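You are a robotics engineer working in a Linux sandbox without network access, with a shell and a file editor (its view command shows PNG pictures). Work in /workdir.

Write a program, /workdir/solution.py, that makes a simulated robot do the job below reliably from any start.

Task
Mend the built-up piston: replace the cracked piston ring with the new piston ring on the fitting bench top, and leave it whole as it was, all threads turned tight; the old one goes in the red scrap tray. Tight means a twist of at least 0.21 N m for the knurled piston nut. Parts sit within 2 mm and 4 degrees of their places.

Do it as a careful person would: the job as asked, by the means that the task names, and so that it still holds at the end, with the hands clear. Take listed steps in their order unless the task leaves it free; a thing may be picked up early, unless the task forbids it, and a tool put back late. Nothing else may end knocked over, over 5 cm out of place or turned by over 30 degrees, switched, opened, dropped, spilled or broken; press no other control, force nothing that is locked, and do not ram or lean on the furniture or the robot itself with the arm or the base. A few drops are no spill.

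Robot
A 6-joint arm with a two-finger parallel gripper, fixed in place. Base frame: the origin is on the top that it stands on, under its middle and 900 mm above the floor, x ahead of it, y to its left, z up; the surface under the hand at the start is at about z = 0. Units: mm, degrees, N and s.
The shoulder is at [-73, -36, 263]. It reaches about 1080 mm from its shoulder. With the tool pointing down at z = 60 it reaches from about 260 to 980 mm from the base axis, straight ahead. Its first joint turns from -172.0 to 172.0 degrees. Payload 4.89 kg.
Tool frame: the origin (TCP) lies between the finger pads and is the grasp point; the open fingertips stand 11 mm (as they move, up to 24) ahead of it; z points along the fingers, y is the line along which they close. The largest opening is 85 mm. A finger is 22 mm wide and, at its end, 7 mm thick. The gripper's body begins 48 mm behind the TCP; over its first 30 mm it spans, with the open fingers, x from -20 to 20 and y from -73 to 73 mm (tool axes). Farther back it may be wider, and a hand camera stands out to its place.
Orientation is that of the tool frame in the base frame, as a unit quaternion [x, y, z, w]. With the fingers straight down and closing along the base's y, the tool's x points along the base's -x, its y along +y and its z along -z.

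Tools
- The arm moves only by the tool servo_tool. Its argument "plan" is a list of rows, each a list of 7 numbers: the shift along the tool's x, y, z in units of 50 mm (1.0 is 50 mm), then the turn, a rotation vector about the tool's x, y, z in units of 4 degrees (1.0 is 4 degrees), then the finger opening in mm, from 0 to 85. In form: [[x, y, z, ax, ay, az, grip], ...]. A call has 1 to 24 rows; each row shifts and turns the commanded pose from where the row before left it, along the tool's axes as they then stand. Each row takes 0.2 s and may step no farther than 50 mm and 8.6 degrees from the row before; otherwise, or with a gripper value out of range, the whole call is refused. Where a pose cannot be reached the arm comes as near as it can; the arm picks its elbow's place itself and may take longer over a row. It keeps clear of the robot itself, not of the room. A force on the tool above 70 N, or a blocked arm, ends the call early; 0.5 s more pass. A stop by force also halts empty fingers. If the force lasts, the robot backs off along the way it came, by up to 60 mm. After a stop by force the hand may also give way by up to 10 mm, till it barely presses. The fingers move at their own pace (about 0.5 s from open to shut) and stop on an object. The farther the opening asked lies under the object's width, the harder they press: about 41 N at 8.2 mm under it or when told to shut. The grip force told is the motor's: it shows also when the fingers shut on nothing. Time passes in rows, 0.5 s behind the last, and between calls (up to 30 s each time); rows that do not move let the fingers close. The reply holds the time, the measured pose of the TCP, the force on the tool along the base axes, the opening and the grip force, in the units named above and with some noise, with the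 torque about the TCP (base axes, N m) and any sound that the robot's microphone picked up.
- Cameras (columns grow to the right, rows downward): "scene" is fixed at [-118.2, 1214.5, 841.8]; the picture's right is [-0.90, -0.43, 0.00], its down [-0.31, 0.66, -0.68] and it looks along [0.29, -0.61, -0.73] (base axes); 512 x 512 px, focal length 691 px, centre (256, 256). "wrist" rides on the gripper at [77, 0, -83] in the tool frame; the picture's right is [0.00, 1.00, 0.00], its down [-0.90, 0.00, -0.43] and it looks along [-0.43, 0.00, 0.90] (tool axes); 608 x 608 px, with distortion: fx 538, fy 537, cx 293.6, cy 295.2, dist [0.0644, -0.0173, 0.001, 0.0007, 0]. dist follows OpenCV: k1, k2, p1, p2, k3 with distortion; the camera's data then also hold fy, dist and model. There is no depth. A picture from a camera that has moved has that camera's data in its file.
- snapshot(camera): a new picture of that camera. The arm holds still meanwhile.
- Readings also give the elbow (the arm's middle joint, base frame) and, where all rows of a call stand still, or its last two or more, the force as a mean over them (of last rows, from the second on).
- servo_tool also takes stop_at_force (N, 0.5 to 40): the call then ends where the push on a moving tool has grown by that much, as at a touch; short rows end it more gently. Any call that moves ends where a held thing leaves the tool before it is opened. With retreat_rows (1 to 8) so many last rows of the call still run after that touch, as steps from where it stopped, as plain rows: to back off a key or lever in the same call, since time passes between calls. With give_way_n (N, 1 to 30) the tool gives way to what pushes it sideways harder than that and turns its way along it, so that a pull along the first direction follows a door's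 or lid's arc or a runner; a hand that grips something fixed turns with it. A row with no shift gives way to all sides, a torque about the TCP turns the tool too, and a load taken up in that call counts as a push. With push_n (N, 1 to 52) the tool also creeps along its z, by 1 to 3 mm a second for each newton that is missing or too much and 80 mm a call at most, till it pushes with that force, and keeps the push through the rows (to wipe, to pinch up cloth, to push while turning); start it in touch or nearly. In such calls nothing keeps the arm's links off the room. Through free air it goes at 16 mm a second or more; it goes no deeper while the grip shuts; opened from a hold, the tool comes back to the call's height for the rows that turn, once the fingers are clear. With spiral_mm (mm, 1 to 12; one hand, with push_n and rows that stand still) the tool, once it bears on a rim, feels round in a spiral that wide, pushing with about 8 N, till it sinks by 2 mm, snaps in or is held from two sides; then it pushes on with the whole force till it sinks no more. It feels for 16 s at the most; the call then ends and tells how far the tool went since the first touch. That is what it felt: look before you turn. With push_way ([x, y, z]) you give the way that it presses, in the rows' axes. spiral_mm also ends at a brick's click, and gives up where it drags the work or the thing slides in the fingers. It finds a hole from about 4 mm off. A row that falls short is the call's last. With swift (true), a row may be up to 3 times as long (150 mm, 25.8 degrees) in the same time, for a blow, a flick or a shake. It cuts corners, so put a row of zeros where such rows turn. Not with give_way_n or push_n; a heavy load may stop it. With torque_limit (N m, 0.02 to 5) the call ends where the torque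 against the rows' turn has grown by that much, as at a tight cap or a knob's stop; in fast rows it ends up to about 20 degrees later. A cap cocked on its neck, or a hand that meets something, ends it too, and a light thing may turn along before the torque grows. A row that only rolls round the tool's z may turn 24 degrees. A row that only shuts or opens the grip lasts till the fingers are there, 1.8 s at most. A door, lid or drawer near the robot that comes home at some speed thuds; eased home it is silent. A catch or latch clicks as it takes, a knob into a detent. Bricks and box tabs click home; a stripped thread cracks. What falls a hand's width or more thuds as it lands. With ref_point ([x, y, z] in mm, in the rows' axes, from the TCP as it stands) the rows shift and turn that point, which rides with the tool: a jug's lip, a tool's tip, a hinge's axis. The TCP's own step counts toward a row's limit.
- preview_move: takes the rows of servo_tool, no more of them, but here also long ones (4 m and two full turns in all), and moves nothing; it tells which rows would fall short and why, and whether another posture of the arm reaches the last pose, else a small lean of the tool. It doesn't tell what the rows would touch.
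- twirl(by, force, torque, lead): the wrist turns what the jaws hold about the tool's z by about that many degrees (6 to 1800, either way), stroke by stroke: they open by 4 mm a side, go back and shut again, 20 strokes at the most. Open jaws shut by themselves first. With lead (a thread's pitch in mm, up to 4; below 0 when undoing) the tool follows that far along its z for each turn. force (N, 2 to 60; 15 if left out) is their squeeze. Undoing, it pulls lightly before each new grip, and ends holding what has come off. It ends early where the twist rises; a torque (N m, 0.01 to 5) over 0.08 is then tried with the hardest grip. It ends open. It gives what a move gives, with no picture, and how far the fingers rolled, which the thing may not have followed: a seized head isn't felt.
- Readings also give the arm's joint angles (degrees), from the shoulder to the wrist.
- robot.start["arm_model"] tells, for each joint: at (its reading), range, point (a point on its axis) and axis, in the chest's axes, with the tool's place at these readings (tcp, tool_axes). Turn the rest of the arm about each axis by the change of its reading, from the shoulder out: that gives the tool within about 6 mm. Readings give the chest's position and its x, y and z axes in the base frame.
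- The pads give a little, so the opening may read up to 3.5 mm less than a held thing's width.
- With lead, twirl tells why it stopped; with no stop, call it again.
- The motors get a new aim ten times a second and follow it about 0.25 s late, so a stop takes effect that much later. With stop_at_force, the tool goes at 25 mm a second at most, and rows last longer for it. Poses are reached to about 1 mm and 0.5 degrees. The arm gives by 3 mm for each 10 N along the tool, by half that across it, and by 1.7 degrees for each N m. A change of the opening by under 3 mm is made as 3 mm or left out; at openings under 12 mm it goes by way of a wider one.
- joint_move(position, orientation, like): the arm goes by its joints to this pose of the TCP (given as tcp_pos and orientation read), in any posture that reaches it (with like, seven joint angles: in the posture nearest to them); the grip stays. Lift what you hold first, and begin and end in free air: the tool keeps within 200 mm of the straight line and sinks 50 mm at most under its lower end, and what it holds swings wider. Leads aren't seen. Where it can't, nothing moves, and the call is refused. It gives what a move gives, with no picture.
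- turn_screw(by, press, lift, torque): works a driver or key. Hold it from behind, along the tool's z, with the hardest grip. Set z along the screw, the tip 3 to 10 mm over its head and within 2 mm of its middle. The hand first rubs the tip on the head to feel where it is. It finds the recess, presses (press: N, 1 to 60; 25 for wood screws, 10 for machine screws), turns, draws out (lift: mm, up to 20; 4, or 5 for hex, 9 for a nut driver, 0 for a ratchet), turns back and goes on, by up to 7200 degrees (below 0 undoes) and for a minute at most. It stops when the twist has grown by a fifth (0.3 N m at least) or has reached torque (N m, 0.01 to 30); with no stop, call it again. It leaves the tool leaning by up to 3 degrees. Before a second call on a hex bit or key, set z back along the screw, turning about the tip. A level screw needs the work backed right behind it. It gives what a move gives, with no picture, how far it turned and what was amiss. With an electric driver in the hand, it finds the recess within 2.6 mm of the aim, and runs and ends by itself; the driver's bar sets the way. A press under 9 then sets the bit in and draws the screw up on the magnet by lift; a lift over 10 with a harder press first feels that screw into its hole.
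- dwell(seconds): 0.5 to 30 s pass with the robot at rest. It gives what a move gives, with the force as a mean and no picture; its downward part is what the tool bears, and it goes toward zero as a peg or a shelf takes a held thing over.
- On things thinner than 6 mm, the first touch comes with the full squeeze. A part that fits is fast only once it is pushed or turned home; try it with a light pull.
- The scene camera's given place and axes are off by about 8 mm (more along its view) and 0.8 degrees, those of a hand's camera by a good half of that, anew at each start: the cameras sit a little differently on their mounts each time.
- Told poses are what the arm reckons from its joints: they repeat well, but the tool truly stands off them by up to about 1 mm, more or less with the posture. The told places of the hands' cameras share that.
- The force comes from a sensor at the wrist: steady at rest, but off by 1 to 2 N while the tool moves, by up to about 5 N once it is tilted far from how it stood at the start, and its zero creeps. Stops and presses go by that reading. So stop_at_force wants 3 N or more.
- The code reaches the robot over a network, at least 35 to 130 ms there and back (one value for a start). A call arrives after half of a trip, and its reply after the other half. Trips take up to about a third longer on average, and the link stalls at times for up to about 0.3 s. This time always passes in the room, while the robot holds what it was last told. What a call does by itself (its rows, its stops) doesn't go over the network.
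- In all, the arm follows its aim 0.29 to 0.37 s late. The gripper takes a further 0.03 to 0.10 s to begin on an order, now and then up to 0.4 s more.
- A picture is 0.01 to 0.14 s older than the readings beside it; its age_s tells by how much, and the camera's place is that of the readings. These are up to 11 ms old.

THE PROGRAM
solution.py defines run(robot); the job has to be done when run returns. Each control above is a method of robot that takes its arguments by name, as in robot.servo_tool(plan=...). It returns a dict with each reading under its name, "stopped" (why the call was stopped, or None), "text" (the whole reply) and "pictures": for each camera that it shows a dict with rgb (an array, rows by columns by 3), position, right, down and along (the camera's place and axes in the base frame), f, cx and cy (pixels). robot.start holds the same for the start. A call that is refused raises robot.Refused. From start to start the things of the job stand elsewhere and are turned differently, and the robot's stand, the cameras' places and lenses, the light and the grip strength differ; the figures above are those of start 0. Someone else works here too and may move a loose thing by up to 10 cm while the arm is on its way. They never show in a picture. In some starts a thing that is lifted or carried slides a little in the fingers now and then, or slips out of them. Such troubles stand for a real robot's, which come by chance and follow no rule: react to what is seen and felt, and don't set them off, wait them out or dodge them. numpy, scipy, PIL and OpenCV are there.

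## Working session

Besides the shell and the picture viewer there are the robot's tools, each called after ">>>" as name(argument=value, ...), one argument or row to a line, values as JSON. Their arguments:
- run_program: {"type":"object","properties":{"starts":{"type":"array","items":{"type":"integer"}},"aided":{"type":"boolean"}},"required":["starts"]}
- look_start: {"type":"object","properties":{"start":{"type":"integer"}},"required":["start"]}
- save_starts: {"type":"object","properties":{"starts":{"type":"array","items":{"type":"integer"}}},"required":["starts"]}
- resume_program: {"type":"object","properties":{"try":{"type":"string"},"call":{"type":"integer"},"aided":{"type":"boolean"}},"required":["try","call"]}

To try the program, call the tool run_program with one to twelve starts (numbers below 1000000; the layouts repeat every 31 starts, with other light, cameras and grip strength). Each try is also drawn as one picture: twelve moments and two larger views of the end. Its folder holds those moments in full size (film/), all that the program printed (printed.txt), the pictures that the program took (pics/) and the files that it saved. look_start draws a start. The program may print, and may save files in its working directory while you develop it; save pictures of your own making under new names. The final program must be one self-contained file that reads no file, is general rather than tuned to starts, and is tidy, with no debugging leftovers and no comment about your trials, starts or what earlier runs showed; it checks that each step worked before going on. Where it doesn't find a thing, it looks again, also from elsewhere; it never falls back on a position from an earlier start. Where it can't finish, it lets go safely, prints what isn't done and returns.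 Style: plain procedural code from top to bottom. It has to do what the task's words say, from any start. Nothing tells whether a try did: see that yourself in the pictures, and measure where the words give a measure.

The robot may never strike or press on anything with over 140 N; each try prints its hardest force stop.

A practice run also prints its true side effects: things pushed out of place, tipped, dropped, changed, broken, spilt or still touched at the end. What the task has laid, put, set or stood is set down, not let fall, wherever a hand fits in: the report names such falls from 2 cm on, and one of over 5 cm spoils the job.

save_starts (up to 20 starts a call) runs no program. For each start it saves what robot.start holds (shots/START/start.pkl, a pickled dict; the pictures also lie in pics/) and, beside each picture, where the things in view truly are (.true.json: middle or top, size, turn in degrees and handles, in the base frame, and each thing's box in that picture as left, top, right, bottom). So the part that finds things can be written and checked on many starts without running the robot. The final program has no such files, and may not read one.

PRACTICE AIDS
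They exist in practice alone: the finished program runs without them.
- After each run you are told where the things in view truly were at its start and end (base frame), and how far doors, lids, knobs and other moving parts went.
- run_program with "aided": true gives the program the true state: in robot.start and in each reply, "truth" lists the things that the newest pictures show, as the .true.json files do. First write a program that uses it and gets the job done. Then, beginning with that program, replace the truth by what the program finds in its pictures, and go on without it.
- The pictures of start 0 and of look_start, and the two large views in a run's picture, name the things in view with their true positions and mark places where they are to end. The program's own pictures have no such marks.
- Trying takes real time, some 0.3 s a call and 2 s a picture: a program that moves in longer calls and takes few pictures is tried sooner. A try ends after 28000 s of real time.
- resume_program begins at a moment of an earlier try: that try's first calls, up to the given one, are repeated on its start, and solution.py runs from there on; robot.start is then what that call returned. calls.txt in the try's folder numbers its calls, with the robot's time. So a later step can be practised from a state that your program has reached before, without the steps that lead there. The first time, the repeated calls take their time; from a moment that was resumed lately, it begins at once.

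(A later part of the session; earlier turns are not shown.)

>>> run_program(
  starts=[1,3,4,5,6,7,8,9],
  aided=true,
)

```text
start 1: the program ran to its end; ended at 750 s after 293 calls; force stops 0; side effects: none; picture: runs/011_start1/film.png
truly, at the start (base frame, mm): piston ring middle [74.0, 366.0, 4.0], turned 53.0 degrees; bronze spacer ring middle [94.0, 570.0, 82.0], turned 90.0 degrees; piston ring middle [94.0, 570.0, 90.0], turned 90.0 degrees; piston follower middle [94.0, 570.0, 99.0], turned 90.0 degrees; knurled piston nut middle [94.0, 570.0, 110.0], turned 90.0 degrees; cracked piston ring middle [94.0, 570.0, 74.0], turned 90.0 degrees; scrap tray top [154.0, 784.0, 4.0], turned 106.0 degrees; red scrap tray middle [154.0, 784.0, 13.0], turned 106.0 degrees
truly, at the end (base frame, mm): piston ring middle [94.0, 570.0, 73.0], turned 42.0 degrees; bronze spacer ring middle [94.0, 570.0, 82.0], turned 87.0 degrees; piston ring middle [93.0, 570.0, 90.0], turned 85.0 degrees; piston follower middle [93.0, 570.0, 99.0], turned 85.0 degrees; knurled piston nut middle [94.0, 570.0, 110.0], turned 63.0 degrees; cracked piston ring middle [154.0, 784.0, 8.0], turned 66.0 degrees; scrap tray top [154.0, 784.0, 4.0], turned 106.0 degrees; red scrap tray middle [154.0, 784.0, 13.0], turned 106.0 degrees; ink pad middle [-186.0, 540.0, 8.0], turned 90.0 degrees; rubber stamp middle [-186.0, 670.0, 39.0], turned 90.0 degrees; second fitting bench drawer middle [82.0, 673.0, -122.0], slid to 0.0 (shut 0.0, open 445.0); job card middle [-186.0, 370.0, 0.0], turned 96.0 degrees
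truly, parts that move: second fitting bench drawer slides from 0 (shut) to 445 (open) mm: 0 at the start, 0 to 0 on the way, 0 at the end; left fitting bench drawer slides from 0 (shut) to 445 (open) mm: 0 at the start, 0 to 0 on the way, 0 at the end
 servo_tool {} t 724.0 [93.9, 569.6, 130.5] part None F [-0.8, 0.7, 1.1] Tz 0.16 w 27.4 39.0 j7 -21.2  []
       . servo_tool {} t 725.1 [93.9, 569.6, 130.5] part None F [-0.4, 0.5, 0.2] Tz 0.14 w 27.4 39.0 j7 -19.1  []
       . servo_tool {} t 726.1 [93.9, 569.6, 130.5] part None F [-0.8, 0.4, 0.9] Tz 0.15 w 27.4 38.5 j7 -17.1  []
       . servo_tool {} t 727.2 [93.9, 569.6, 130.4] part None F [-0.6, 0.7, 0.7] Tz 0.2 w 27.4 39.0 j7 -15.1  []
       . servo_tool {} t 728.2 [93.9, 569.6, 130.4] part None F [-0.8, 0.4, 0.7] Tz 0.18 w 27.4 38.7 j7 -13.1  []
       . servo_tool {} t 729.3 [93.9, 569.6, 130.4] part None F [-1.9, 3.9, 0.3] Tz 0.2 w 27.4 38.8 j7 -11.2  []
       . servo_tool {} t 730.3 [93.8, 569.5, 130.4] part None F [-1.8, 5.1, 0.4] Tz 0.15 w 27.4 39.2 j7 -9.2  []
       . servo_tool {} t 731.4 [93.8, 569.5, 130.4] part None F [-0.4, 0.6, 0.3] Tz 0.21 w 27.4 38.5 j7 -7.3  []
       . servo_tool {} t 732.4 [93.8, 569.5, 130.4] part None F [-0.1, 0.0, -0.2] Tz 0.14 w 27.4 38.7 j7 -5.3  []
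       . servo_tool {} t 733.5 [93.8, 569.5, 130.4] part None F [-2.0, 1.5, 0.2] Tz 0.25 w 27.4 38.5 j7 -3.4  []
       . servo_tool {} t 734.5 [93.8, 569.5, 130.4] part None F [0.0, 1.0, 0.5] Tz 0.23 w 27.4 39.2 j7 -1.5  []
       . servo_tool {} t 735.6 [93.8, 569.5, 130.4] part None F [-0.6, 1.0, 0.1] Tz 0.19 w 27.4 39.4 j7 0.8  []
       . servo_tool {} t 736.6 [93.8, 569.5, 130.3] part None F [-1.8, 4.4, 0.2] Tz 0.29 w 27.4 38.9 j7 2.5  []
       . servo_tool {} t 737.7 [93.7, 569.4, 130.3] part None F [-1.3, 3.5, 0.8] Tz 0.26 w 27.4 38.8 j7 4.6  []
       . servo_tool {} t 738.7 [93.8, 569.6, 130.3] part None F [-2.0, 4.6, 0.7] Tz 0.33 w 27.4 38.2 j7 6.5  []
       . servo_tool {} t 739.8 [93.7, 569.5, 130.3] part None F [-1.8, 4.2, 0.3] Tz 0.23 w 27.4 38.4 j7 8.5  []
       . servo_tool {} t 740.8 [93.7, 569.5, 130.3] part None F [-2.0, 3.7, 0.3] Tz 0.26 w 27.4 39.1 j7 10.6  []
       . servo_tool {} t 741.9 [93.7, 569.5, 130.3] part None F [-2.8, 4.3, 0.4] Tz 0.31 w 27.4 38.8 j7 12.6  []
       . servo_tool {} t 742.9 [93.6, 569.5, 130.3] part None F [-2.4, 4.4, 0.6] Tz 0.38 w 27.4 38.3 j7 14.5  []
       . servo_tool {} t 744.0 [93.6, 569.5, 130.3] part None F [-2.2, 4.5, 0.5] Tz 0.29 w 27.4 38.7 j7 16.6  []
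    tighten() -> 0.33  #51
      search_pose() -> (0.76, [ 93.47 568.92 103.85], [-0. -0.  1.])  #52
    meet_nut() -> 103.85  #52
The piston is mended and its nut is tight.
> withdraw() t=747 call=291
END t 750.2 calls 293 pics 53 cpu 74.757968715

start 3: the program ran to its end; ended at 780 s after 289 calls; force stops 0; side effects: none; picture: runs/011_start3/film.png
truly, at the start (base frame, mm): piston ring middle [645.0, -238.0, 4.0], turned -15.0 degrees; bronze spacer ring middle [620.0, -144.0, 82.0], turned 0.0 degrees; piston ring middle [620.0, -144.0, 90.0], turned 0.0 degrees; piston follower middle [620.0, -144.0, 99.0], turned 0.0 degrees; knurled piston nut middle [620.0, -144.0, 110.0], turned 0.0 degrees; cracked piston ring middle [620.0, -144.0, 74.0], turned 0.0 degrees; scrap tray top [802.0, -249.0, 4.0], turned 8.0 degrees; ink pad middle [590.0, 136.0, 8.0], turned 0.0 degrees; red scrap tray middle [802.0, -249.0, 13.0], turned 8.0 degrees
truly, at the end (base frame, mm): piston ring middle [620.0, -144.0, 73.0], turned -146.0 degrees; bronze spacer ring middle [620.0, -144.0, 82.0], turned -1.0 degrees; piston ring middle [620.0, -145.0, 90.0], turned -2.0 degrees; piston follower middle [620.0, -144.0, 99.0], turned -2.0 degrees; knurled piston nut middle [620.0, -144.0, 110.0], turned -15.0 degrees; cracked piston ring middle [802.0, -250.0, 8.0], turned -16.0 degrees; scrap tray top [802.0, -249.0, 4.0], turned 8.0 degrees; red scrap tray middle [802.0, -249.0, 13.0], turned 8.0 degrees; ink pad middle [590.0, 136.0, 8.0], turned 0.0 degrees; rubber stamp middle [720.0, 136.0, 39.0], turned 0.0 degrees; second fitting bench drawer middle [723.0, -132.0, -122.0], slid to 0.0 (shut 0.0, open 445.0); job card middle [420.0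, 136.0, 0.0], turned 6.0 degrees
truly, parts that move: second fitting bench drawer slides from 0 (shut) to 445 (open) mm: 0 at the start, 0 to 0 on the way, 0 at the end
 -0.2] Tz 0.12 w 26.8 37.2 j7 -12.3  []
       . servo_tool {} t 752.5 [620.4, -144.1, 130.3] part None F [0.6, 0.8, -0.6] Tz 0.11 w 26.8 36.9 j7 -10.2  []
       . servo_tool {} t 753.6 [620.4, -144.1, 130.3] part None F [-0.7, -0.3, -1.0] Tz 0.11 w 26.8 37.2 j7 -8.5  []
       . servo_tool {} t 754.8 [620.4, -144.1, 130.3] part None F [0.0, -0.4, -1.0] Tz 0.15 w 26.8 36.9 j7 -6.6  []
       . servo_tool {} t 755.9 [620.4, -144.1, 130.3] part None F [-3.3, -4.7, 0.1] Tz 0.11 w 26.8 37.3 j7 -4.5  []
       . servo_tool {} t 757.1 [620.4, -144.1, 130.2] part None F [-2.3, -3.6, 0.0] Tz 0.18 w 26.8 36.6 j7 -2.4  []
       . servo_tool {} t 758.3 [620.4, -144.1, 130.2] part None F [-2.6, -3.9, -0.2] Tz 0.16 w 26.8 36.7 j7 -0.6  []
       . servo_tool {} t 759.5 [620.4, -144.1, 130.2] part None F [-3.5, -3.5, -0.3] Tz 0.18 w 26.8 37.1 j7 1.4  []
       . servo_tool {} t 760.6 [620.4, -144.2, 130.2] part None F [-0.9, -1.1, -0.6] Tz 0.17 w 26.8 36.8 j7 3.3  []
       . servo_tool {} t 761.8 [620.4, -144.2, 130.2] part None F [-2.1, -1.7, 0.8] Tz 0.14 w 26.8 36.7 j7 5.3  []
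       . servo_tool {} t 763.0 [620.4, -144.2, 130.2] part None F [-4.0, -3.8, 1.0] Tz 0.15 w 26.8 37.7 j7 7.3  []
       . servo_tool {} t 764.1 [620.3, -144.2, 130.2] part None F [-2.7, -3.6, -0.1] Tz 0.19 w 26.8 36.9 j7 9.6  []
       . servo_tool {} t 765.3 [620.3, -144.2, 130.2] part None F [-3.4, -4.1, -0.1] Tz 0.2 w 26.8 36.4 j7 11.5  []
       . servo_tool {} t 766.5 [620.3, -144.2, 130.2] part None F [-2.8, -4.9, -0.4] Tz 0.21 w 26.8 36.4 j7 13.3  []
       . servo_tool {} t 767.6 [620.3, -144.2, 130.2] part None F [-1.8, -4.4, -0.3] Tz 0.26 w 26.8 37.1 j7 15.4  []
       . servo_tool {} t 768.8 [620.3, -144.2, 130.2] part None F [-2.6, -3.9, 0.6] Tz 0.27 w 26.8 37.2 j7 17.3  []
       . servo_tool {} t 770.0 [620.3, -144.2, 130.2] part None F [-3.1, -4.6, -0.1] Tz 0.22 w 26.8 37.2 j7 19.1  []
       . servo_tool {} t 771.2 [620.2, -144.2, 130.2] part None F [-2.8, -3.6, 0.6] Tz 0.31 w 26.8 36.6 j7 21.2  []
       . servo_tool {} t 772.3 [620.2, -144.2, 130.2] part None F [-2.3, -3.7, 0.6] Tz 0.29 w 26.8 36.4 j7 23.4  []
       . servo_tool {} t 773.5 [620.2, -144.2, 130.2] part None F [-1.9, -3.9, -0.1] Tz 0.31 w 26.8 36.4 j7 25.4  []
    tighten() -> 0.33  #51
      search_pose() -> (0.77, [ 620.89 -143.82  103.6 ], [ 0. -0.  1.])  #52
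    meet_nut() -> 103.60  #52
The piston is mended and its nut is tight.
> withdraw() t=776 call=287
END t 779.8 calls 289 pics 53 cpu 69.359988893

start 4: the program ran to its end; ended at 766 s after 295 calls; force stops 0; side effects: none; picture: runs/011_start4/film.png
truly, at the start (base frame, mm): piston ring middle [257.0, 612.0, 4.0], turned 107.0 degrees; bronze spacer ring middle [144.0, 621.0, 82.0], turned 90.0 degrees; piston ring middle [144.0, 621.0, 90.0], turned 90.0 degrees; piston follower middle [144.0, 621.0, 99.0], turned 90.0 degrees; knurled piston nut middle [144.0, 621.0, 110.0], turned 90.0 degrees; cracked piston ring middle [144.0, 621.0, 73.0], turned 90.0 degrees; scrap tray top [227.0, 767.0, 4.0], turned 82.0 degrees; ear defenders middle [-296.0, 441.0, 418.0], turned -90.0 degrees
truly, at the end (base frame, mm): piston ring middle [145.0, 620.0, 73.0], turned 124.0 degrees; bronze spacer ring middle [144.0, 620.0, 82.0], turned 87.0 degrees; piston ring middle [145.0, 620.0, 90.0], turned 85.0 degrees; piston follower middle [144.0, 620.0, 99.0], turned 83.0 degrees; knurled piston nut middle [144.0, 621.0, 110.0], turned 64.0 degrees; cracked piston ring middle [227.0, 766.0, 8.0], turned 40.0 degrees; scrap tray top [227.0, 767.0, 4.0], turned 82.0 degrees; red scrap tray middle [227.0, 767.0, 13.0], turned 82.0 degrees; ink pad middle [-136.0, 591.0, 8.0], turned 90.0 degrees; rubber stamp middle [-136.0, 721.0, 39.0], turned 90.0 degrees; second fitting bench drawer middle [133.0, 724.0, -123.0], slid to 0.0 (shut 0.0, open 445.0); job card middle [-136.0, 421.0, 0.0], turned 96.0 degrees
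truly, parts that move: second fitting bench drawer slides from 0 (shut) to 445 (open) mm: 0 at the start, 0 to 0 on the way, 0 at the end
t 737.3 [143.8, 619.9, 131.8] part None F [1.0, -0.2, 0.2] Tz 0.15 w 27.5 41.1 j7 2.5  []
       . servo_tool {} t 738.5 [143.8, 620.0, 131.8] part None F [0.4, -0.4, 0.5] Tz 0.11 w 27.5 41.3 j7 4.5  []
       . servo_tool {} t 739.8 [143.8, 620.0, 131.8] part None F [0.7, -0.4, 0.2] Tz 0.05 w 27.2 40.8 j7 7.8  []
       . servo_tool {} t 741.1 [143.7, 620.0, 131.8] part None F [0.5, -0.5, 0.2] Tz 0.05 w 26.8 40.5 j7 10.9  []
       . servo_tool {} t 742.5 [143.7, 620.0, 131.8] part None F [0.5, -0.4, 0.1] Tz 0.18 w 26.8 40.5 j7 13.5  []
       . servo_tool {} t 743.6 [143.7, 620.0, 131.8] part None F [0.8, -0.4, 0.3] Tz 0.2 w 26.8 41.1 j7 15.5  []
       . servo_tool {} t 744.7 [143.7, 620.0, 131.8] part None F [0.7, -0.5, 0.3] Tz 0.21 w 26.8 40.6 j7 17.4  []
       . servo_tool {} t 745.9 [143.7, 620.0, 131.8] part None F [0.6, -0.6, 0.4] Tz 0.21 w 26.8 40.9 j7 19.3  []
       . servo_tool {} t 747.0 [143.7, 620.0, 131.8] part None F [0.6, -0.4, 0.4] Tz 0.19 w 26.8 40.9 j7 21.3  []
       . servo_tool {} t 748.2 [143.6, 620.0, 131.8] part None F [0.5, -0.4, 0.4] Tz 0.23 w 26.5 41.4 j7 23.5  []
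       . servo_tool {} t 749.3 [143.6, 620.0, 131.8] part None F [0.6, -0.4, -0.1] Tz 0.21 w 26.5 40.4 j7 25.4  []
       . servo_tool {} t 750.4 [143.6, 620.0, 131.7] part None F [0.7, 0.2, 0.2] Tz 0.24 w 26.5 41.5 j7 27.2  []
       . servo_tool {} t 751.6 [143.6, 620.0, 131.7] part None F [0.9, -0.3, 0.7] Tz 0.23 w 26.5 41.2 j7 29.4  []
       . servo_tool {} t 752.7 [143.6, 620.0, 131.7] part None F [1.1, -0.2, 0.5] Tz 0.23 w 26.5 40.7 j7 31.2  []
       . servo_tool {} t 753.9 [143.6, 620.0, 131.7] part None F [0.7, 0.7, 0.0] Tz 0.28 w 26.5 41.4 j7 33.3  []
       . servo_tool {} t 755.0 [143.5, 620.0, 131.7] part None F [0.7, -0.5, 0.0] Tz 0.27 w 26.8 41.2 j7 35.2  []
       . servo_tool {} t 756.1 [143.5, 620.0, 131.7] part None F [0.5, 0.3, 0.0] Tz 0.29 w 26.8 40.8 j7 37.3  []
       . servo_tool {} t 757.3 [143.5, 620.1, 131.7] part None F [0.8, 0.0, -0.2] Tz 0.29 w 26.8 41.4 j7 39.1  []
       . servo_tool {} t 758.4 [143.5, 620.1, 131.7] part None F [-1.7, 1.5, 0.3] Tz 0.33 w 26.8 40.8 j7 41.1  []
       . servo_tool {} t 759.6 [143.5, 620.1, 131.7] part None F [-2.2, 2.0, 0.0] Tz 0.34 w 26.8 40.9 j7 43.1  []
    tighten() -> 0.33  #51
      search_pose() -> (0.76, [144.13 620.18 103.24], [-0. -0.  1.])  #52
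    meet_nut() -> 103.24  #52
The piston is mended and its nut is tight.
> withdraw() t=762 call=293
END t 766.0 calls 295 pics 53 cpu 69.347767545

start 5: the program ran to its end; ended at 756 s after 308 calls; force stops 0; side effects: none; picture: runs/011_start5/film.png
truly, at the start (base frame, mm): piston ring middle [193.0, 460.0, 4.0], turned 55.0 degrees; bronze spacer ring middle [94.0, 570.0, 82.0], turned 90.0 degrees; piston ring middle [94.0, 570.0, 90.0], turned 90.0 degrees; piston follower middle [94.0, 570.0, 99.0], turned 90.0 degrees; knurled piston nut middle [94.0, 570.0, 110.0], turned 90.0 degrees; cracked piston ring middle [94.0, 570.0, 74.0], turned 90.0 degrees; scrap tray top [16.0, 733.0, 4.0], turned 69.0 degrees; ear defenders middle [-346.0, 390.0, 418.0], turned -90.0 degrees; flat screwdriver middle [-358.0, 111.0, 404.0], turned 142.0 degrees; job card middle [-186.0, 370.0, 0.0], turned 96.0 degrees; steel parts dish middle [-226.0, 200.0, 21.0], turned 90.0 degrees; pipe wrench middle [-353.0, 670.0, 341.0], turned 19.0 degrees; ink pad middle [-186.0, 540.0, 8.0], turned 90.0 degrees
truly, at the end (base frame, mm): piston ring middle [94.0, 570.0, 73.0], turned 68.0 degrees; bronze spacer ring middle [94.0, 570.0, 82.0], turned 87.0 degrees; piston ring middle [93.0, 570.0, 90.0], turned 82.0 degrees; piston follower middle [94.0, 570.0, 99.0], turned 79.0 degrees; knurled piston nut middle [94.0, 570.0, 110.0], turned 65.0 degrees; cracked piston ring middle [15.0, 734.0, 8.0], turned 140.0 degrees; scrap tray top [16.0, 733.0, 4.0], turned 69.0 degrees; red scrap tray middle [16.0, 733.0, 13.0], turned 69.0 degrees; ink pad middle [-186.0, 540.0, 8.0], turned 90.0 degrees; rubber stamp middle [-186.0, 670.0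, 39.0], turned 90.0 degrees; second fitting bench drawer middle [82.0, 673.0, -122.0], slid to 0.0 (shut 0.0, open 445.0); job card middle [-186.0, 370.0, 0.0], turned 96.0 degrees
truly, parts that move: second fitting bench drawer slides from 0 (shut) to 445 (open) mm: 0 at the start, 0 to 0 on the way, 0 at the end; left fitting bench drawer slides from 0 (shut) to 445 (open) mm: 0 at the start, 0 to 0 on the way, 0 at the end

       . servo_tool {} t 729.4 [93.6, 569.3, 130.9] part None F [2.8, 1.7, 2.8] Tz 0.19 w 28.1 41.9 j7 4.5  []
       . servo_tool {} t 730.4 [93.7, 569.3, 130.8] part None F [2.8, 2.0, 2.3] Tz 0.23 w 28.1 42.2 j7 6.3  []
       . servo_tool {} t 731.4 [93.6, 569.3, 130.8] part None F [3.4, 1.9, 2.3] Tz 0.21 w 28.1 41.1 j7 8.2  []
       . servo_tool {} t 732.4 [93.6, 569.3, 130.8] part None F [3.3, 1.3, 2.9] Tz 0.22 w 28.1 41.7 j7 10.5  []
       . servo_tool {} t 733.5 [93.6, 569.3, 130.8] part None F [3.3, 1.7, 2.9] Tz 0.26 w 28.1 42.3 j7 12.3  []
       . servo_tool {} t 734.7 [93.6, 569.3, 130.8] part None F [3.3, 1.5, 2.8] Tz 0.33 w 28.1 41.8 j7 14.4  []
       . servo_tool {} t 735.7 [93.5, 569.2, 130.8] part None F [3.1, 1.7, 2.3] Tz 0.27 w 28.1 41.9 j7 16.1  []
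       . servo_tool {} t 736.7 [93.5, 569.2, 130.7] part None F [1.1, 0.5, 3.0] Tz 0.25 w 28.1 41.8 j7 18.3  []
       . servo_tool {} t 738.0 [93.5, 569.2, 130.7] part None F [0.3, -0.2, 3.3] Tz 0.29 w 28.1 41.8 j7 20.3  []
       . servo_tool {} t 739.0 [93.4, 569.2, 130.6] part None F [-0.3, 0.1, 0.7] Tz 0.23 w 28.1 41.9 j7 22.3  []
       . servo_tool {} t 740.1 [93.4, 569.2, 130.6] part None F [-0.1, 0.8, 0.1] Tz 0.18 w 28.1 41.5 j7 24.2  []
       . servo_tool {} t 741.1 [93.3, 569.2, 130.6] part None F [-0.5, 0.6, 0.2] Tz 0.21 w 28.1 41.3 j7 26.2  []
       . servo_tool {} t 742.1 [93.3, 569.2, 130.6] part None F [-0.6, 0.5, 0.1] Tz 0.18 w 27.6 41.5 j7 28.4  []
       . servo_tool {} t 743.1 [93.3, 569.2, 130.6] part None F [-0.4, 0.5, 0.4] Tz 0.1 w 27.6 41.4 j7 30.5  []
       . servo_tool {} t 744.4 [93.2, 569.3, 130.6] part None F [-0.7, 1.0, 0.3] Tz 0.08 w 27.1 42.4 j7 33.5  []
       . servo_tool {} t 745.6 [93.2, 569.3, 130.6] part None F [-1.1, 1.1, 0.2] Tz -0.03 w 27.1 41.8 j7 36.8  []
       . servo_tool {} t 746.8 [93.2, 569.3, 130.6] part None F [-0.4, 0.4, 0.4] Tz 0.18 w 26.9 42.2 j7 39.5  []
       . servo_tool {} t 747.8 [93.1, 569.4, 130.6] part None F [-0.2, -0.3, 0.9] Tz 0.32 w 26.9 42.2 j7 41.2  []
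       . servo_tool {} t 748.8 [93.1, 569.4, 130.6] part None F [-0.2, 0.8, 0.0] Tz 0.32 w 26.9 41.9 j7 43.3  []
       . servo_tool {} t 749.9 [92.9, 569.6, 130.6] part None F [-0.5, 1.5, 0.3] Tz 0.32 w 26.9 42.1 j7 45.2  []
    tighten() -> 0.34  #53
      search_pose() -> (0.75, [ 93.59 569.48 103.43], [-0. -0.  1.])  #54
    meet_nut() -> 103.43  #54
The piston is mended and its nut is tight.
> withdraw() t=752 call=306
END t 755.8 calls 308 pics 55 cpu 72.695625599

start 6: the program ran to its end; ended at 778 s after 303 calls; force stops 0; side effects: none; picture: runs/011_start6/film.png
truly, at the start (base frame, mm): piston ring middle [429.0, 266.0, 4.0], turned 160.0 degrees; bronze spacer ring middle [574.0, 303.0, 82.0], turned 45.0 degrees; piston ring middle [574.0, 303.0, 91.0], turned 45.0 degrees; piston follower middle [574.0, 303.0, 99.0], turned 45.0 degrees; knurled piston nut middle [574.0, 303.0, 110.0], turned 45.0 degrees; cracked piston ring middle [574.0, 303.0, 74.0], turned 45.0 degrees
truly, at the end (base frame, mm): piston ring middle [574.0, 302.0, 74.0], turned 158.0 degrees; bronze spacer ring middle [574.0, 303.0, 82.0], turned 43.0 degrees; piston ring middle [575.0, 303.0, 90.0], turned 42.0 degrees; piston follower middle [574.0, 303.0, 99.0], turned 41.0 degrees; knurled piston nut middle [574.0, 303.0, 110.0], turned 27.0 degrees; cracked piston ring middle [736.0, 497.0, 8.0], turned 47.0 degrees; scrap tray top [736.0, 496.0, 4.0], turned 68.0 degrees; red scrap tray middle [736.0, 496.0, 13.0], turned 68.0 degrees; ink pad middle [355.0, 479.0, 8.0], turned 45.0 degrees; rubber stamp middle [447.0, 571.0, 39.0], turned 45.0 degrees; second fitting bench drawer middle [639.0, 384.0, -122.0], slid to 0.0 (shut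 0.0, open 445.0); job card middle [235.0, 359.0, 0.0], turned 51.0 degrees
truly, parts that move: second fitting bench drawer slides from 0 (shut) to 445 (open) mm: 0 at the start, 0 to 0 on the way, 0 at the end; left fitting bench drawer slides from 0 (shut) to 445 (open) mm: 0 at the start, 0 to 0 on the way, 0 at the end; third fitting bench drawer slides from 0 (shut) to 445 (open) mm: 0 at the start, 0 to 0 on the way, 0 at the end
rvo_tool {} t 751.2 [573.4, 302.3, 130.5] part None F [4.3, -0.3, -0.1] Tz 0.11 w 26.7 41.0 j7 -10.3  []
       . servo_tool {} t 752.5 [573.4, 302.3, 130.5] part None F [4.0, -0.1, 0.0] Tz 0.14 w 26.7 41.3 j7 -7.4  []
       . servo_tool {} t 753.5 [573.5, 302.4, 130.5] part None F [1.5, 0.7, 0.4] Tz 0.16 w 26.7 40.4 j7 -5.4  []
       . servo_tool {} t 754.6 [573.4, 302.4, 130.5] part None F [4.1, -0.6, 0.4] Tz 0.15 w 26.7 40.7 j7 -3.3  []
       . servo_tool {} t 755.7 [573.4, 302.4, 130.5] part None F [1.1, 0.9, 0.5] Tz 0.15 w 26.7 40.9 j7 -1.3  []
       . servo_tool {} t 756.8 [573.4, 302.4, 130.5] part None F [0.9, 0.5, 1.2] Tz 0.19 w 26.7 40.6 j7 0.7  []
       . servo_tool {} t 758.0 [573.4, 302.5, 130.5] part None F [0.1, 1.7, -0.5] Tz 0.17 w 26.7 40.9 j7 2.6  []
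       . servo_tool {} t 759.1 [573.4, 302.5, 130.5] part None F [0.6, 0.6, -0.1] Tz 0.22 w 26.7 40.6 j7 4.5  []
       . servo_tool {} t 760.2 [573.4, 302.5, 130.5] part None F [0.4, -0.6, 1.5] Tz 0.11 w 26.7 40.7 j7 6.4  []
       . servo_tool {} t 761.5 [573.4, 302.5, 130.5] part None F [1.3, 0.1, 0.3] Tz 0.24 w 26.7 41.0 j7 9.6  []
       . servo_tool {} t 762.5 [573.4, 302.5, 130.4] part None F [1.3, 1.0, 0.6] Tz 0.16 w 26.7 41.1 j7 11.4  []
       . servo_tool {} t 763.6 [573.4, 302.6, 130.4] part None F [1.5, 0.5, 0.6] Tz 0.2 w 26.7 41.3 j7 13.5  []
       . servo_tool {} t 764.7 [573.4, 302.6, 130.4] part None F [0.9, 0.8, 0.4] Tz 0.19 w 26.7 41.0 j7 15.3  []
       . servo_tool {} t 765.8 [573.4, 302.6, 130.4] part None F [-0.1, 1.3, -0.1] Tz 0.24 w 26.7 41.0 j7 17.3  []
       . servo_tool {} t 766.9 [573.4, 302.6, 130.4] part None F [0.3, 0.6, 0.8] Tz 0.25 w 26.7 40.9 j7 19.3  []
       . servo_tool {} t 768.0 [573.4, 302.7, 130.4] part None F [0.4, 0.8, 1.2] Tz 0.24 w 26.7 41.2 j7 21.4  []
       . servo_tool {} t 769.1 [573.4, 302.7, 130.4] part None F [1.2, 0.4, 1.0] Tz 0.29 w 26.7 40.6 j7 23.4  []
       . servo_tool {} t 770.2 [573.4, 302.7, 130.4] part None F [0.5, 0.6, 1.1] Tz 0.29 w 26.7 41.3 j7 25.3  []
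       . servo_tool {} t 771.3 [573.4, 302.7, 130.4] part None F [1.5, 0.2, -0.3] Tz 0.32 w 26.7 41.1 j7 27.3  []
       . servo_tool {} t 772.4 [573.4, 302.7, 130.4] part None F [1.6, 1.4, 0.3] Tz 0.36 w 26.7 40.7 j7 29.2  []
    tighten() -> 0.33  #54
      search_pose() -> (0.76, [573.03 302.88 103.96], [0. 0. 1.])  #55
    meet_nut() -> 103.96  #55
The piston is mended and its nut is tight.
> withdraw() t=775 call=301
END t 778.2 calls 303 pics 56 cpu 74.537814629

start 7: the program ran to its end; ended at 786 s after 298 calls; force stops 0; side effects: none; picture: runs/011_start7/film.png
truly, at the start (base frame, mm): piston ring middle [205.0, 408.0, 4.0], turned 177.0 degrees; bronze spacer ring middle [94.0, 570.0, 82.0], turned 90.0 degrees; piston ring middle [94.0, 570.0, 90.0], turned 90.0 degrees; piston follower middle [94.0, 570.0, 99.0], turned 90.0 degrees; knurled piston nut middle [94.0, 570.0, 110.0], turned 90.0 degrees; cracked piston ring middle [94.0, 570.0, 74.0], turned 90.0 degrees; scrap tray top [157.0, 736.0, 4.0], turned 96.0 degrees; ear defenders middle [-347.0, 390.0, 418.0], turned -90.0 degrees; pipe wrench middle [-354.0, 670.0, 341.0], turned 19.0 degrees; job card middle [-186.0, 370.0, 0.0], turned 96.0 degrees; flat screwdriver middle [-358.0, 111.0, 404.0], turned 142.0 degrees; ink pad middle [-186.0, 540.0, 8.0], turned 90.0 degrees; steel parts dish middle [-226.0, 200.0, 21.0], turned 90.0 degrees; rubber stamp middle [-186.0, 670.0, 39.0], turned 90.0 degrees
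truly, at the end (base frame, mm): piston ring middle [94.0, 570.0, 73.0], turned -164.0 degrees; bronze spacer ring middle [94.0, 570.0, 82.0], turned 86.0 degrees; piston ring middle [93.0, 570.0, 90.0], turned 62.0 degrees; piston follower middle [93.0, 570.0, 99.0], turned 84.0 degrees; knurled piston nut middle [94.0, 570.0, 110.0], turned 67.0 degrees; cracked piston ring middle [156.0, 736.0, 8.0], turned 57.0 degrees; scrap tray top [157.0, 736.0, 4.0], turned 96.0 degrees; red scrap tray middle [157.0, 736.0, 13.0], turned 96.0 degrees; ink pad middle [-186.0, 540.0, 8.0], turned 90.0 degrees; rubber stamp middle [-186.0, 670.0, 39.0], turned 90.0 degrees; second fitting bench drawer middle [82.0, 673.0, -122.0], slid to 0.0 (shut 0.0, open 445.0); job card middle [-186.0, 370.0, 0.0], turned 96.0 degrees
truly, parts that move: second fitting bench drawer slides from 0 (shut) to 445 (open) mm: 0 at the start, 0 to 0 on the way, 0 at the end; left fitting bench drawer slides from 0 (shut) to 445 (open) mm: 0 at the start, 0 to 0 on the way, 0 at the end
 . servo_tool {} t 757.5 [92.4, 570.2, 130.7] part None F [2.1, 4.9, -0.6] Tz 0.12 w 27.6 35.9 j7 -19.4  []
       . servo_tool {} t 758.7 [92.3, 570.2, 130.7] part None F [2.2, 4.0, -0.7] Tz 0.13 w 27.6 35.6 j7 -17.5  []
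       . servo_tool {} t 759.9 [92.3, 570.2, 130.7] part None F [2.3, 5.3, 0.0] Tz 0.13 w 27.6 36.2 j7 -15.4  []
       . servo_tool {} t 761.0 [92.3, 570.2, 130.7] part None F [1.9, 1.5, -0.2] Tz 0.12 w 27.6 35.8 j7 -13.5  []
       . servo_tool {} t 762.2 [92.3, 570.2, 130.7] part None F [2.0, 4.7, -0.3] Tz 0.14 w 27.6 35.6 j7 -11.4  []
       . servo_tool {} t 763.3 [92.3, 570.2, 130.7] part None F [2.5, 1.6, -0.5] Tz 0.15 w 27.6 35.7 j7 -9.5  []
       . servo_tool {} t 764.5 [92.3, 570.2, 130.7] part None F [1.3, 5.2, -0.4] Tz 0.19 w 27.6 36.0 j7 -7.4  []
       . servo_tool {} t 765.6 [92.3, 570.2, 130.7] part None F [2.0, 5.0, -0.3] Tz 0.18 w 27.6 36.1 j7 -5.5  []
       . servo_tool {} t 766.7 [92.3, 570.2, 130.7] part None F [1.6, 4.7, -0.8] Tz 0.17 w 27.6 35.9 j7 -3.6  []
       . servo_tool {} t 767.9 [92.3, 570.3, 130.7] part None F [1.7, 5.3, -0.7] Tz 0.18 w 27.6 35.8 j7 -1.5  []
       . servo_tool {} t 769.0 [92.3, 570.3, 130.7] part None F [2.0, 5.2, -0.2] Tz 0.22 w 27.6 35.8 j7 0.5  []
       . servo_tool {} t 770.2 [92.3, 570.3, 130.6] part None F [1.6, 5.3, -0.2] Tz 0.21 w 27.6 36.5 j7 2.3  []
       . servo_tool {} t 771.3 [92.3, 570.3, 130.6] part None F [1.8, 5.3, -0.8] Tz 0.26 w 27.6 35.4 j7 4.3  []
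       . servo_tool {} t 772.5 [92.3, 570.3, 130.6] part None F [1.8, 4.3, -0.5] Tz 0.21 w 27.6 35.4 j7 6.3  []
       . servo_tool {} t 773.6 [92.3, 570.2, 130.6] part None F [2.5, 5.1, 0.1] Tz 0.25 w 27.6 36.2 j7 8.2  []
       . servo_tool {} t 774.8 [92.4, 570.3, 130.6] part None F [2.5, 1.6, -0.4] Tz 0.24 w 27.6 36.0 j7 10.1  []
       . servo_tool {} t 775.9 [92.3, 570.3, 130.6] part None F [2.7, 1.4, -0.6] Tz 0.26 w 27.6 36.1 j7 12.1  []
       . servo_tool {} t 777.0 [92.4, 570.3, 130.6] part None F [2.7, 1.9, -0.2] Tz 0.33 w 27.6 35.9 j7 14.2  []
       . servo_tool {} t 778.2 [92.3, 570.3, 130.6] part None F [3.4, 1.6, 0.1] Tz 0.27 w 27.6 35.4 j7 16.1  []
       . servo_tool {} t 779.3 [92.4, 570.3, 130.6] part None F [2.9, 1.6, -0.6] Tz 0.28 w 27.6 35.5 j7 18.0  []
    tighten() -> 0.32  #54
      search_pose() -> (0.77, [ 91.76 569.95 103.65], [-0. -0.  1.])  #55
    meet_nut() -> 103.65  #55
The piston is mended and its nut is tight.
> withdraw() t=782 call=296
END t 785.5 calls 298 pics 56 cpu 76.824756958

start 8: the program ran to its end; ended at 786 s after 296 calls; force stops 0; side effects: none; picture: runs/011_start8/film.png
truly, at the start (base frame, mm): piston ring middle [133.0, 557.0, 4.0], turned 162.0 degrees; bronze spacer ring middle [94.0, 670.0, 82.0], turned 90.0 degrees; piston ring middle [94.0, 670.0, 90.0], turned 90.0 degrees; piston follower middle [94.0, 670.0, 99.0], turned 90.0 degrees; knurled piston nut middle [94.0, 670.0, 110.0], turned 90.0 degrees; cracked piston ring middle [94.0, 670.0, 74.0], turned 90.0 degrees; scrap tray top [31.0, 849.0, 4.0], turned 62.0 degrees; ear defenders middle [-346.0, 490.0, 418.0], turned -90.0 degrees; ink pad middle [-186.0, 640.0, 8.0], turned 90.0 degrees; pipe wrench middle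 [-353.0, 770.0, 341.0], turned 19.0 degrees; job card middle [-186.0, 470.0, 0.0], turned 96.0 degrees; rubber stamp middle [-186.0, 770.0, 39.0], turned 90.0 degrees; red scrap tray middle [31.0, 849.0, 13.0], turned 62.0 degrees
truly, at the end (base frame, mm): piston ring middle [93.0, 670.0, 73.0], turned 152.0 degrees; bronze spacer ring middle [94.0, 669.0, 82.0], turned 61.0 degrees; piston ring middle [93.0, 670.0, 90.0], turned 83.0 degrees; piston follower middle [94.0, 670.0, 99.0], turned 84.0 degrees; knurled piston nut middle [94.0, 670.0, 110.0], turned 50.0 degrees; cracked piston ring middle [30.0, 848.0, 8.0], turned 128.0 degrees; scrap tray top [31.0, 849.0, 4.0], turned 62.0 degrees; red scrap tray middle [31.0, 849.0, 13.0], turned 62.0 degrees; ink pad middle [-186.0, 640.0, 8.0], turned 90.0 degrees; rubber stamp middle [-186.0, 770.0, 39.0], turned 90.0 degrees; second fitting bench drawer middle [82.0, 773.0, -122.0], slid to 0.0 (shut 0.0, open 445.0); job card middle [-186.0, 470.0, 0.0], turned 96.0 degrees
truly, parts that move: second fitting bench drawer slides from 0 (shut) to 445 (open) mm: 0 at the start, 0 to 0 on the way, 0 at the end
. servo_tool {} t 756.8 [94.3, 670.7, 130.4] part None F [0.2, -1.0, 0.2] Tz 0.06 w 26.3 44.0 j7 -12.0  []
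       . servo_tool {} t 758.2 [94.3, 670.7, 130.4] part None F [0.9, -1.6, 0.2] Tz 0.15 w 26.3 43.6 j7 -9.1  []
       . servo_tool {} t 759.4 [94.3, 670.6, 130.4] part None F [0.3, -0.4, 0.4] Tz 0.17 w 26.3 43.6 j7 -7.2  []
       . servo_tool {} t 760.5 [94.4, 670.6, 130.4] part None F [0.4, -0.6, 1.5] Tz 0.15 w 26.3 44.1 j7 -5.2  []
       . servo_tool {} t 761.7 [94.4, 670.6, 130.4] part None F [0.4, -0.8, 0.7] Tz 0.18 w 26.3 43.9 j7 -3.4  []
       . servo_tool {} t 762.9 [94.4, 670.6, 130.4] part None F [0.5, -0.1, 0.7] Tz 0.17 w 26.3 43.7 j7 -1.5  []
       . servo_tool {} t 764.0 [94.4, 670.6, 130.4] part None F [0.9, -0.4, 0.7] Tz 0.17 w 26.3 43.8 j7 0.5  []
       . servo_tool {} t 765.2 [94.4, 670.6, 130.4] part None F [1.0, -0.9, 0.8] Tz 0.21 w 26.9 43.6 j7 2.7  []
       . servo_tool {} t 766.4 [94.5, 670.6, 130.4] part None F [1.0, -1.1, -0.2] Tz 0.21 w 26.9 44.2 j7 4.8  []
       . servo_tool {} t 767.6 [94.5, 670.6, 130.4] part None F [1.4, -0.5, 0.9] Tz 0.22 w 26.9 43.8 j7 6.6  []
       . servo_tool {} t 768.7 [94.5, 670.6, 130.3] part None F [0.7, -1.0, 0.3] Tz 0.25 w 26.9 43.8 j7 8.6  []
       . servo_tool {} t 769.9 [94.6, 670.6, 130.3] part None F [0.8, -0.7, 0.0] Tz 0.26 w 26.9 43.5 j7 10.7  []
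       . servo_tool {} t 771.1 [94.6, 670.6, 130.3] part None F [0.8, -0.7, 0.0] Tz 0.28 w 26.9 44.1 j7 12.7  []
       . servo_tool {} t 772.2 [94.6, 670.6, 130.3] part None F [0.2, -0.3, 0.3] Tz 0.22 w 26.9 43.4 j7 14.4  []
       . servo_tool {} t 773.4 [94.6, 670.5, 130.3] part None F [0.4, -0.9, 1.2] Tz 0.27 w 26.9 44.0 j7 16.5  []
       . servo_tool {} t 774.6 [94.6, 670.5, 130.3] part None F [-0.5, -1.0, 1.2] Tz 0.24 w 26.9 44.0 j7 18.5  []
       . servo_tool {} t 775.8 [94.6, 670.5, 130.3] part None F [0.3, -0.1, 0.3] Tz 0.32 w 26.9 43.4 j7 20.5  []
       . servo_tool {} t 776.9 [94.7, 670.5, 130.3] part None F [0.7, 0.0, 0.2] Tz 0.32 w 26.9 44.2 j7 22.4  []
       . servo_tool {} t 778.1 [94.7, 670.5, 130.3] part None F [1.2, -0.3, 1.1] Tz 0.32 w 26.9 43.8 j7 24.3  []
       . servo_tool {} t 779.2 [94.7, 670.5, 130.3] part None F [0.3, -0.7, -0.4] Tz 0.35 w 26.9 43.5 j7 26.6  []
    tighten() -> 0.33  #53
      search_pose() -> (0.79, [ 94.18 670.57 103.81], [-0. -0.  1.])  #54
    meet_nut() -> 103.81  #54
The piston is mended and its nut is tight.
> withdraw() t=782 call=294
END t 785.5 calls 296 pics 55 cpu 74.780512689

start 9: the program ran to its end; ended at 764 s after 288 calls; force stops 0; side effects: none; picture: runs/011_start9/film.png
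truly, at the start (base frame, mm): piston ring middle [244.0, 554.0, 3.0], turned 179.0 degrees; bronze spacer ring middle [144.0, 570.0, 82.0], turned 90.0 degrees; piston ring middle [144.0, 570.0, 90.0], turned 90.0 degrees; piston follower middle [144.0, 570.0, 99.0], turned 90.0 degrees; knurled piston nut middle [144.0, 570.0, 110.0], turned 90.0 degrees; cracked piston ring middle [144.0, 570.0, 73.0], turned 90.0 degrees; scrap tray top [100.0, 793.0, 4.0], turned 83.0 degrees
truly, at the end (base frame, mm): piston ring middle [144.0, 569.0, 73.0], turned 83.0 degrees; bronze spacer ring middle [144.0, 569.0, 82.0], turned 83.0 degrees; piston ring middle [144.0, 569.0, 90.0], turned 87.0 degrees; piston follower middle [143.0, 570.0, 99.0], turned 87.0 degrees; knurled piston nut middle [144.0, 570.0, 110.0], turned -136.0 degrees; cracked piston ring middle [100.0, 792.0, 7.0], turned 51.0 degrees; scrap tray top [100.0, 793.0, 4.0], turned 83.0 degrees; red scrap tray middle [100.0, 793.0, 13.0], turned 83.0 degrees; ink pad middle [-136.0, 540.0, 8.0], turned 90.0 degrees; rubber stamp middle [-136.0, 670.0, 39.0], turned 90.0 degrees; second fitting bench drawer middle [132.0, 673.0, -123.0], slid to 0.0 (shut 0.0, open 445.0); job card middle [-136.0, 370.0, 0.0], turned 96.0 degrees
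truly, parts that move: second fitting bench drawer slides from 0 (shut) to 445 (open) mm: 0 at the start, 0 to 0 on the way, 0 at the end; left fitting bench drawer slides from 0 (shut) to 445 (open) mm: 0 at the start, 0 to 0 on the way, 0 at the end
.7 [143.8, 567.9, 130.5] part None F [0.3, -0.4, 0.8] Tz 0.08 w 27.1 37.7 j7 -12.4  []
       . servo_tool {} t 738.0 [143.7, 567.9, 130.5] part None F [-0.6, 0.0, 1.0] Tz 0.13 w 27.1 37.6 j7 -9.4  []
       . servo_tool {} t 739.0 [143.7, 567.9, 130.5] part None F [-3.6, -0.1, 0.4] Tz 0.13 w 27.1 37.7 j7 -7.4  []
       . servo_tool {} t 740.1 [143.6, 568.0, 130.5] part None F [-3.5, -0.6, 0.6] Tz 0.11 w 27.1 37.5 j7 -5.4  []
       . servo_tool {} t 741.4 [143.5, 568.1, 130.4] part None F [-3.4, 0.0, 0.9] Tz 0.13 w 27.1 37.6 j7 -2.4  []
       . servo_tool {} t 742.5 [143.5, 568.1, 130.4] part None F [-3.0, 0.3, 0.8] Tz 0.16 w 27.1 38.0 j7 -0.2  []
       . servo_tool {} t 743.6 [143.5, 568.1, 130.4] part None F [-3.1, 0.6, 0.2] Tz 0.16 w 27.1 38.4 j7 1.5  []
       . servo_tool {} t 744.7 [143.5, 568.2, 130.4] part None F [-3.3, 3.8, 0.4] Tz 0.19 w 27.1 37.9 j7 3.7  []
       . servo_tool {} t 745.8 [143.4, 568.2, 130.4] part None F [-3.2, 3.9, 0.1] Tz 0.18 w 27.1 38.3 j7 5.5  []
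       . servo_tool {} t 746.9 [143.4, 568.2, 130.4] part None F [-3.7, 3.6, 0.2] Tz 0.19 w 27.1 38.2 j7 7.3  []
       . servo_tool {} t 748.0 [143.5, 568.3, 130.5] part None F [-3.7, 3.4, -0.1] Tz 0.22 w 27.1 37.6 j7 9.4  []
       . servo_tool {} t 749.1 [143.4, 568.3, 130.5] part None F [-3.6, 3.3, 0.1] Tz 0.22 w 27.1 38.1 j7 11.5  []
       . servo_tool {} t 750.2 [143.4, 568.4, 130.5] part None F [-3.6, 3.1, 0.5] Tz 0.26 w 27.1 37.7 j7 13.5  []
       . servo_tool {} t 751.3 [143.3, 568.4, 130.4] part None F [-3.5, 3.6, -0.1] Tz 0.24 w 27.1 37.7 j7 15.5  []
       . servo_tool {} t 752.4 [143.3, 568.4, 130.4] part None F [-3.4, 3.4, 0.1] Tz 0.25 w 27.1 37.9 j7 17.4  []
       . servo_tool {} t 753.5 [143.2, 568.5, 130.4] part None F [-3.2, 3.6, 0.2] Tz 0.27 w 27.1 37.6 j7 19.3  []
       . servo_tool {} t 754.6 [143.2, 568.5, 130.4] part None F [-3.3, 3.5, 0.6] Tz 0.3 w 27.1 38.4 j7 21.2  []
       . servo_tool {} t 755.7 [143.2, 568.6, 130.4] part None F [-3.7, 3.8, 0.4] Tz 0.3 w 27.1 38.0 j7 23.5  []
       . servo_tool {} t 756.8 [143.1, 568.6, 130.4] part None F [-3.6, 3.7, -0.1] Tz 0.32 w 27.1 37.8 j7 25.3  []
       . servo_tool {} t 757.9 [143.1, 568.6, 130.4] part None F [-3.2, 3.6, 0.3] Tz 0.37 w 27.1 37.9 j7 27.2  []
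    tighten() -> 0.33  #52
      search_pose() -> (0.76, [144.6  568.31 103.52], [-0. -0.  1.])  #53
    meet_nut() -> 103.52  #53
The piston is mended and its nut is tight.
> withdraw() t=761 call=286
END t 764.2 calls 288 pics 54 cpu 76.277385955
```

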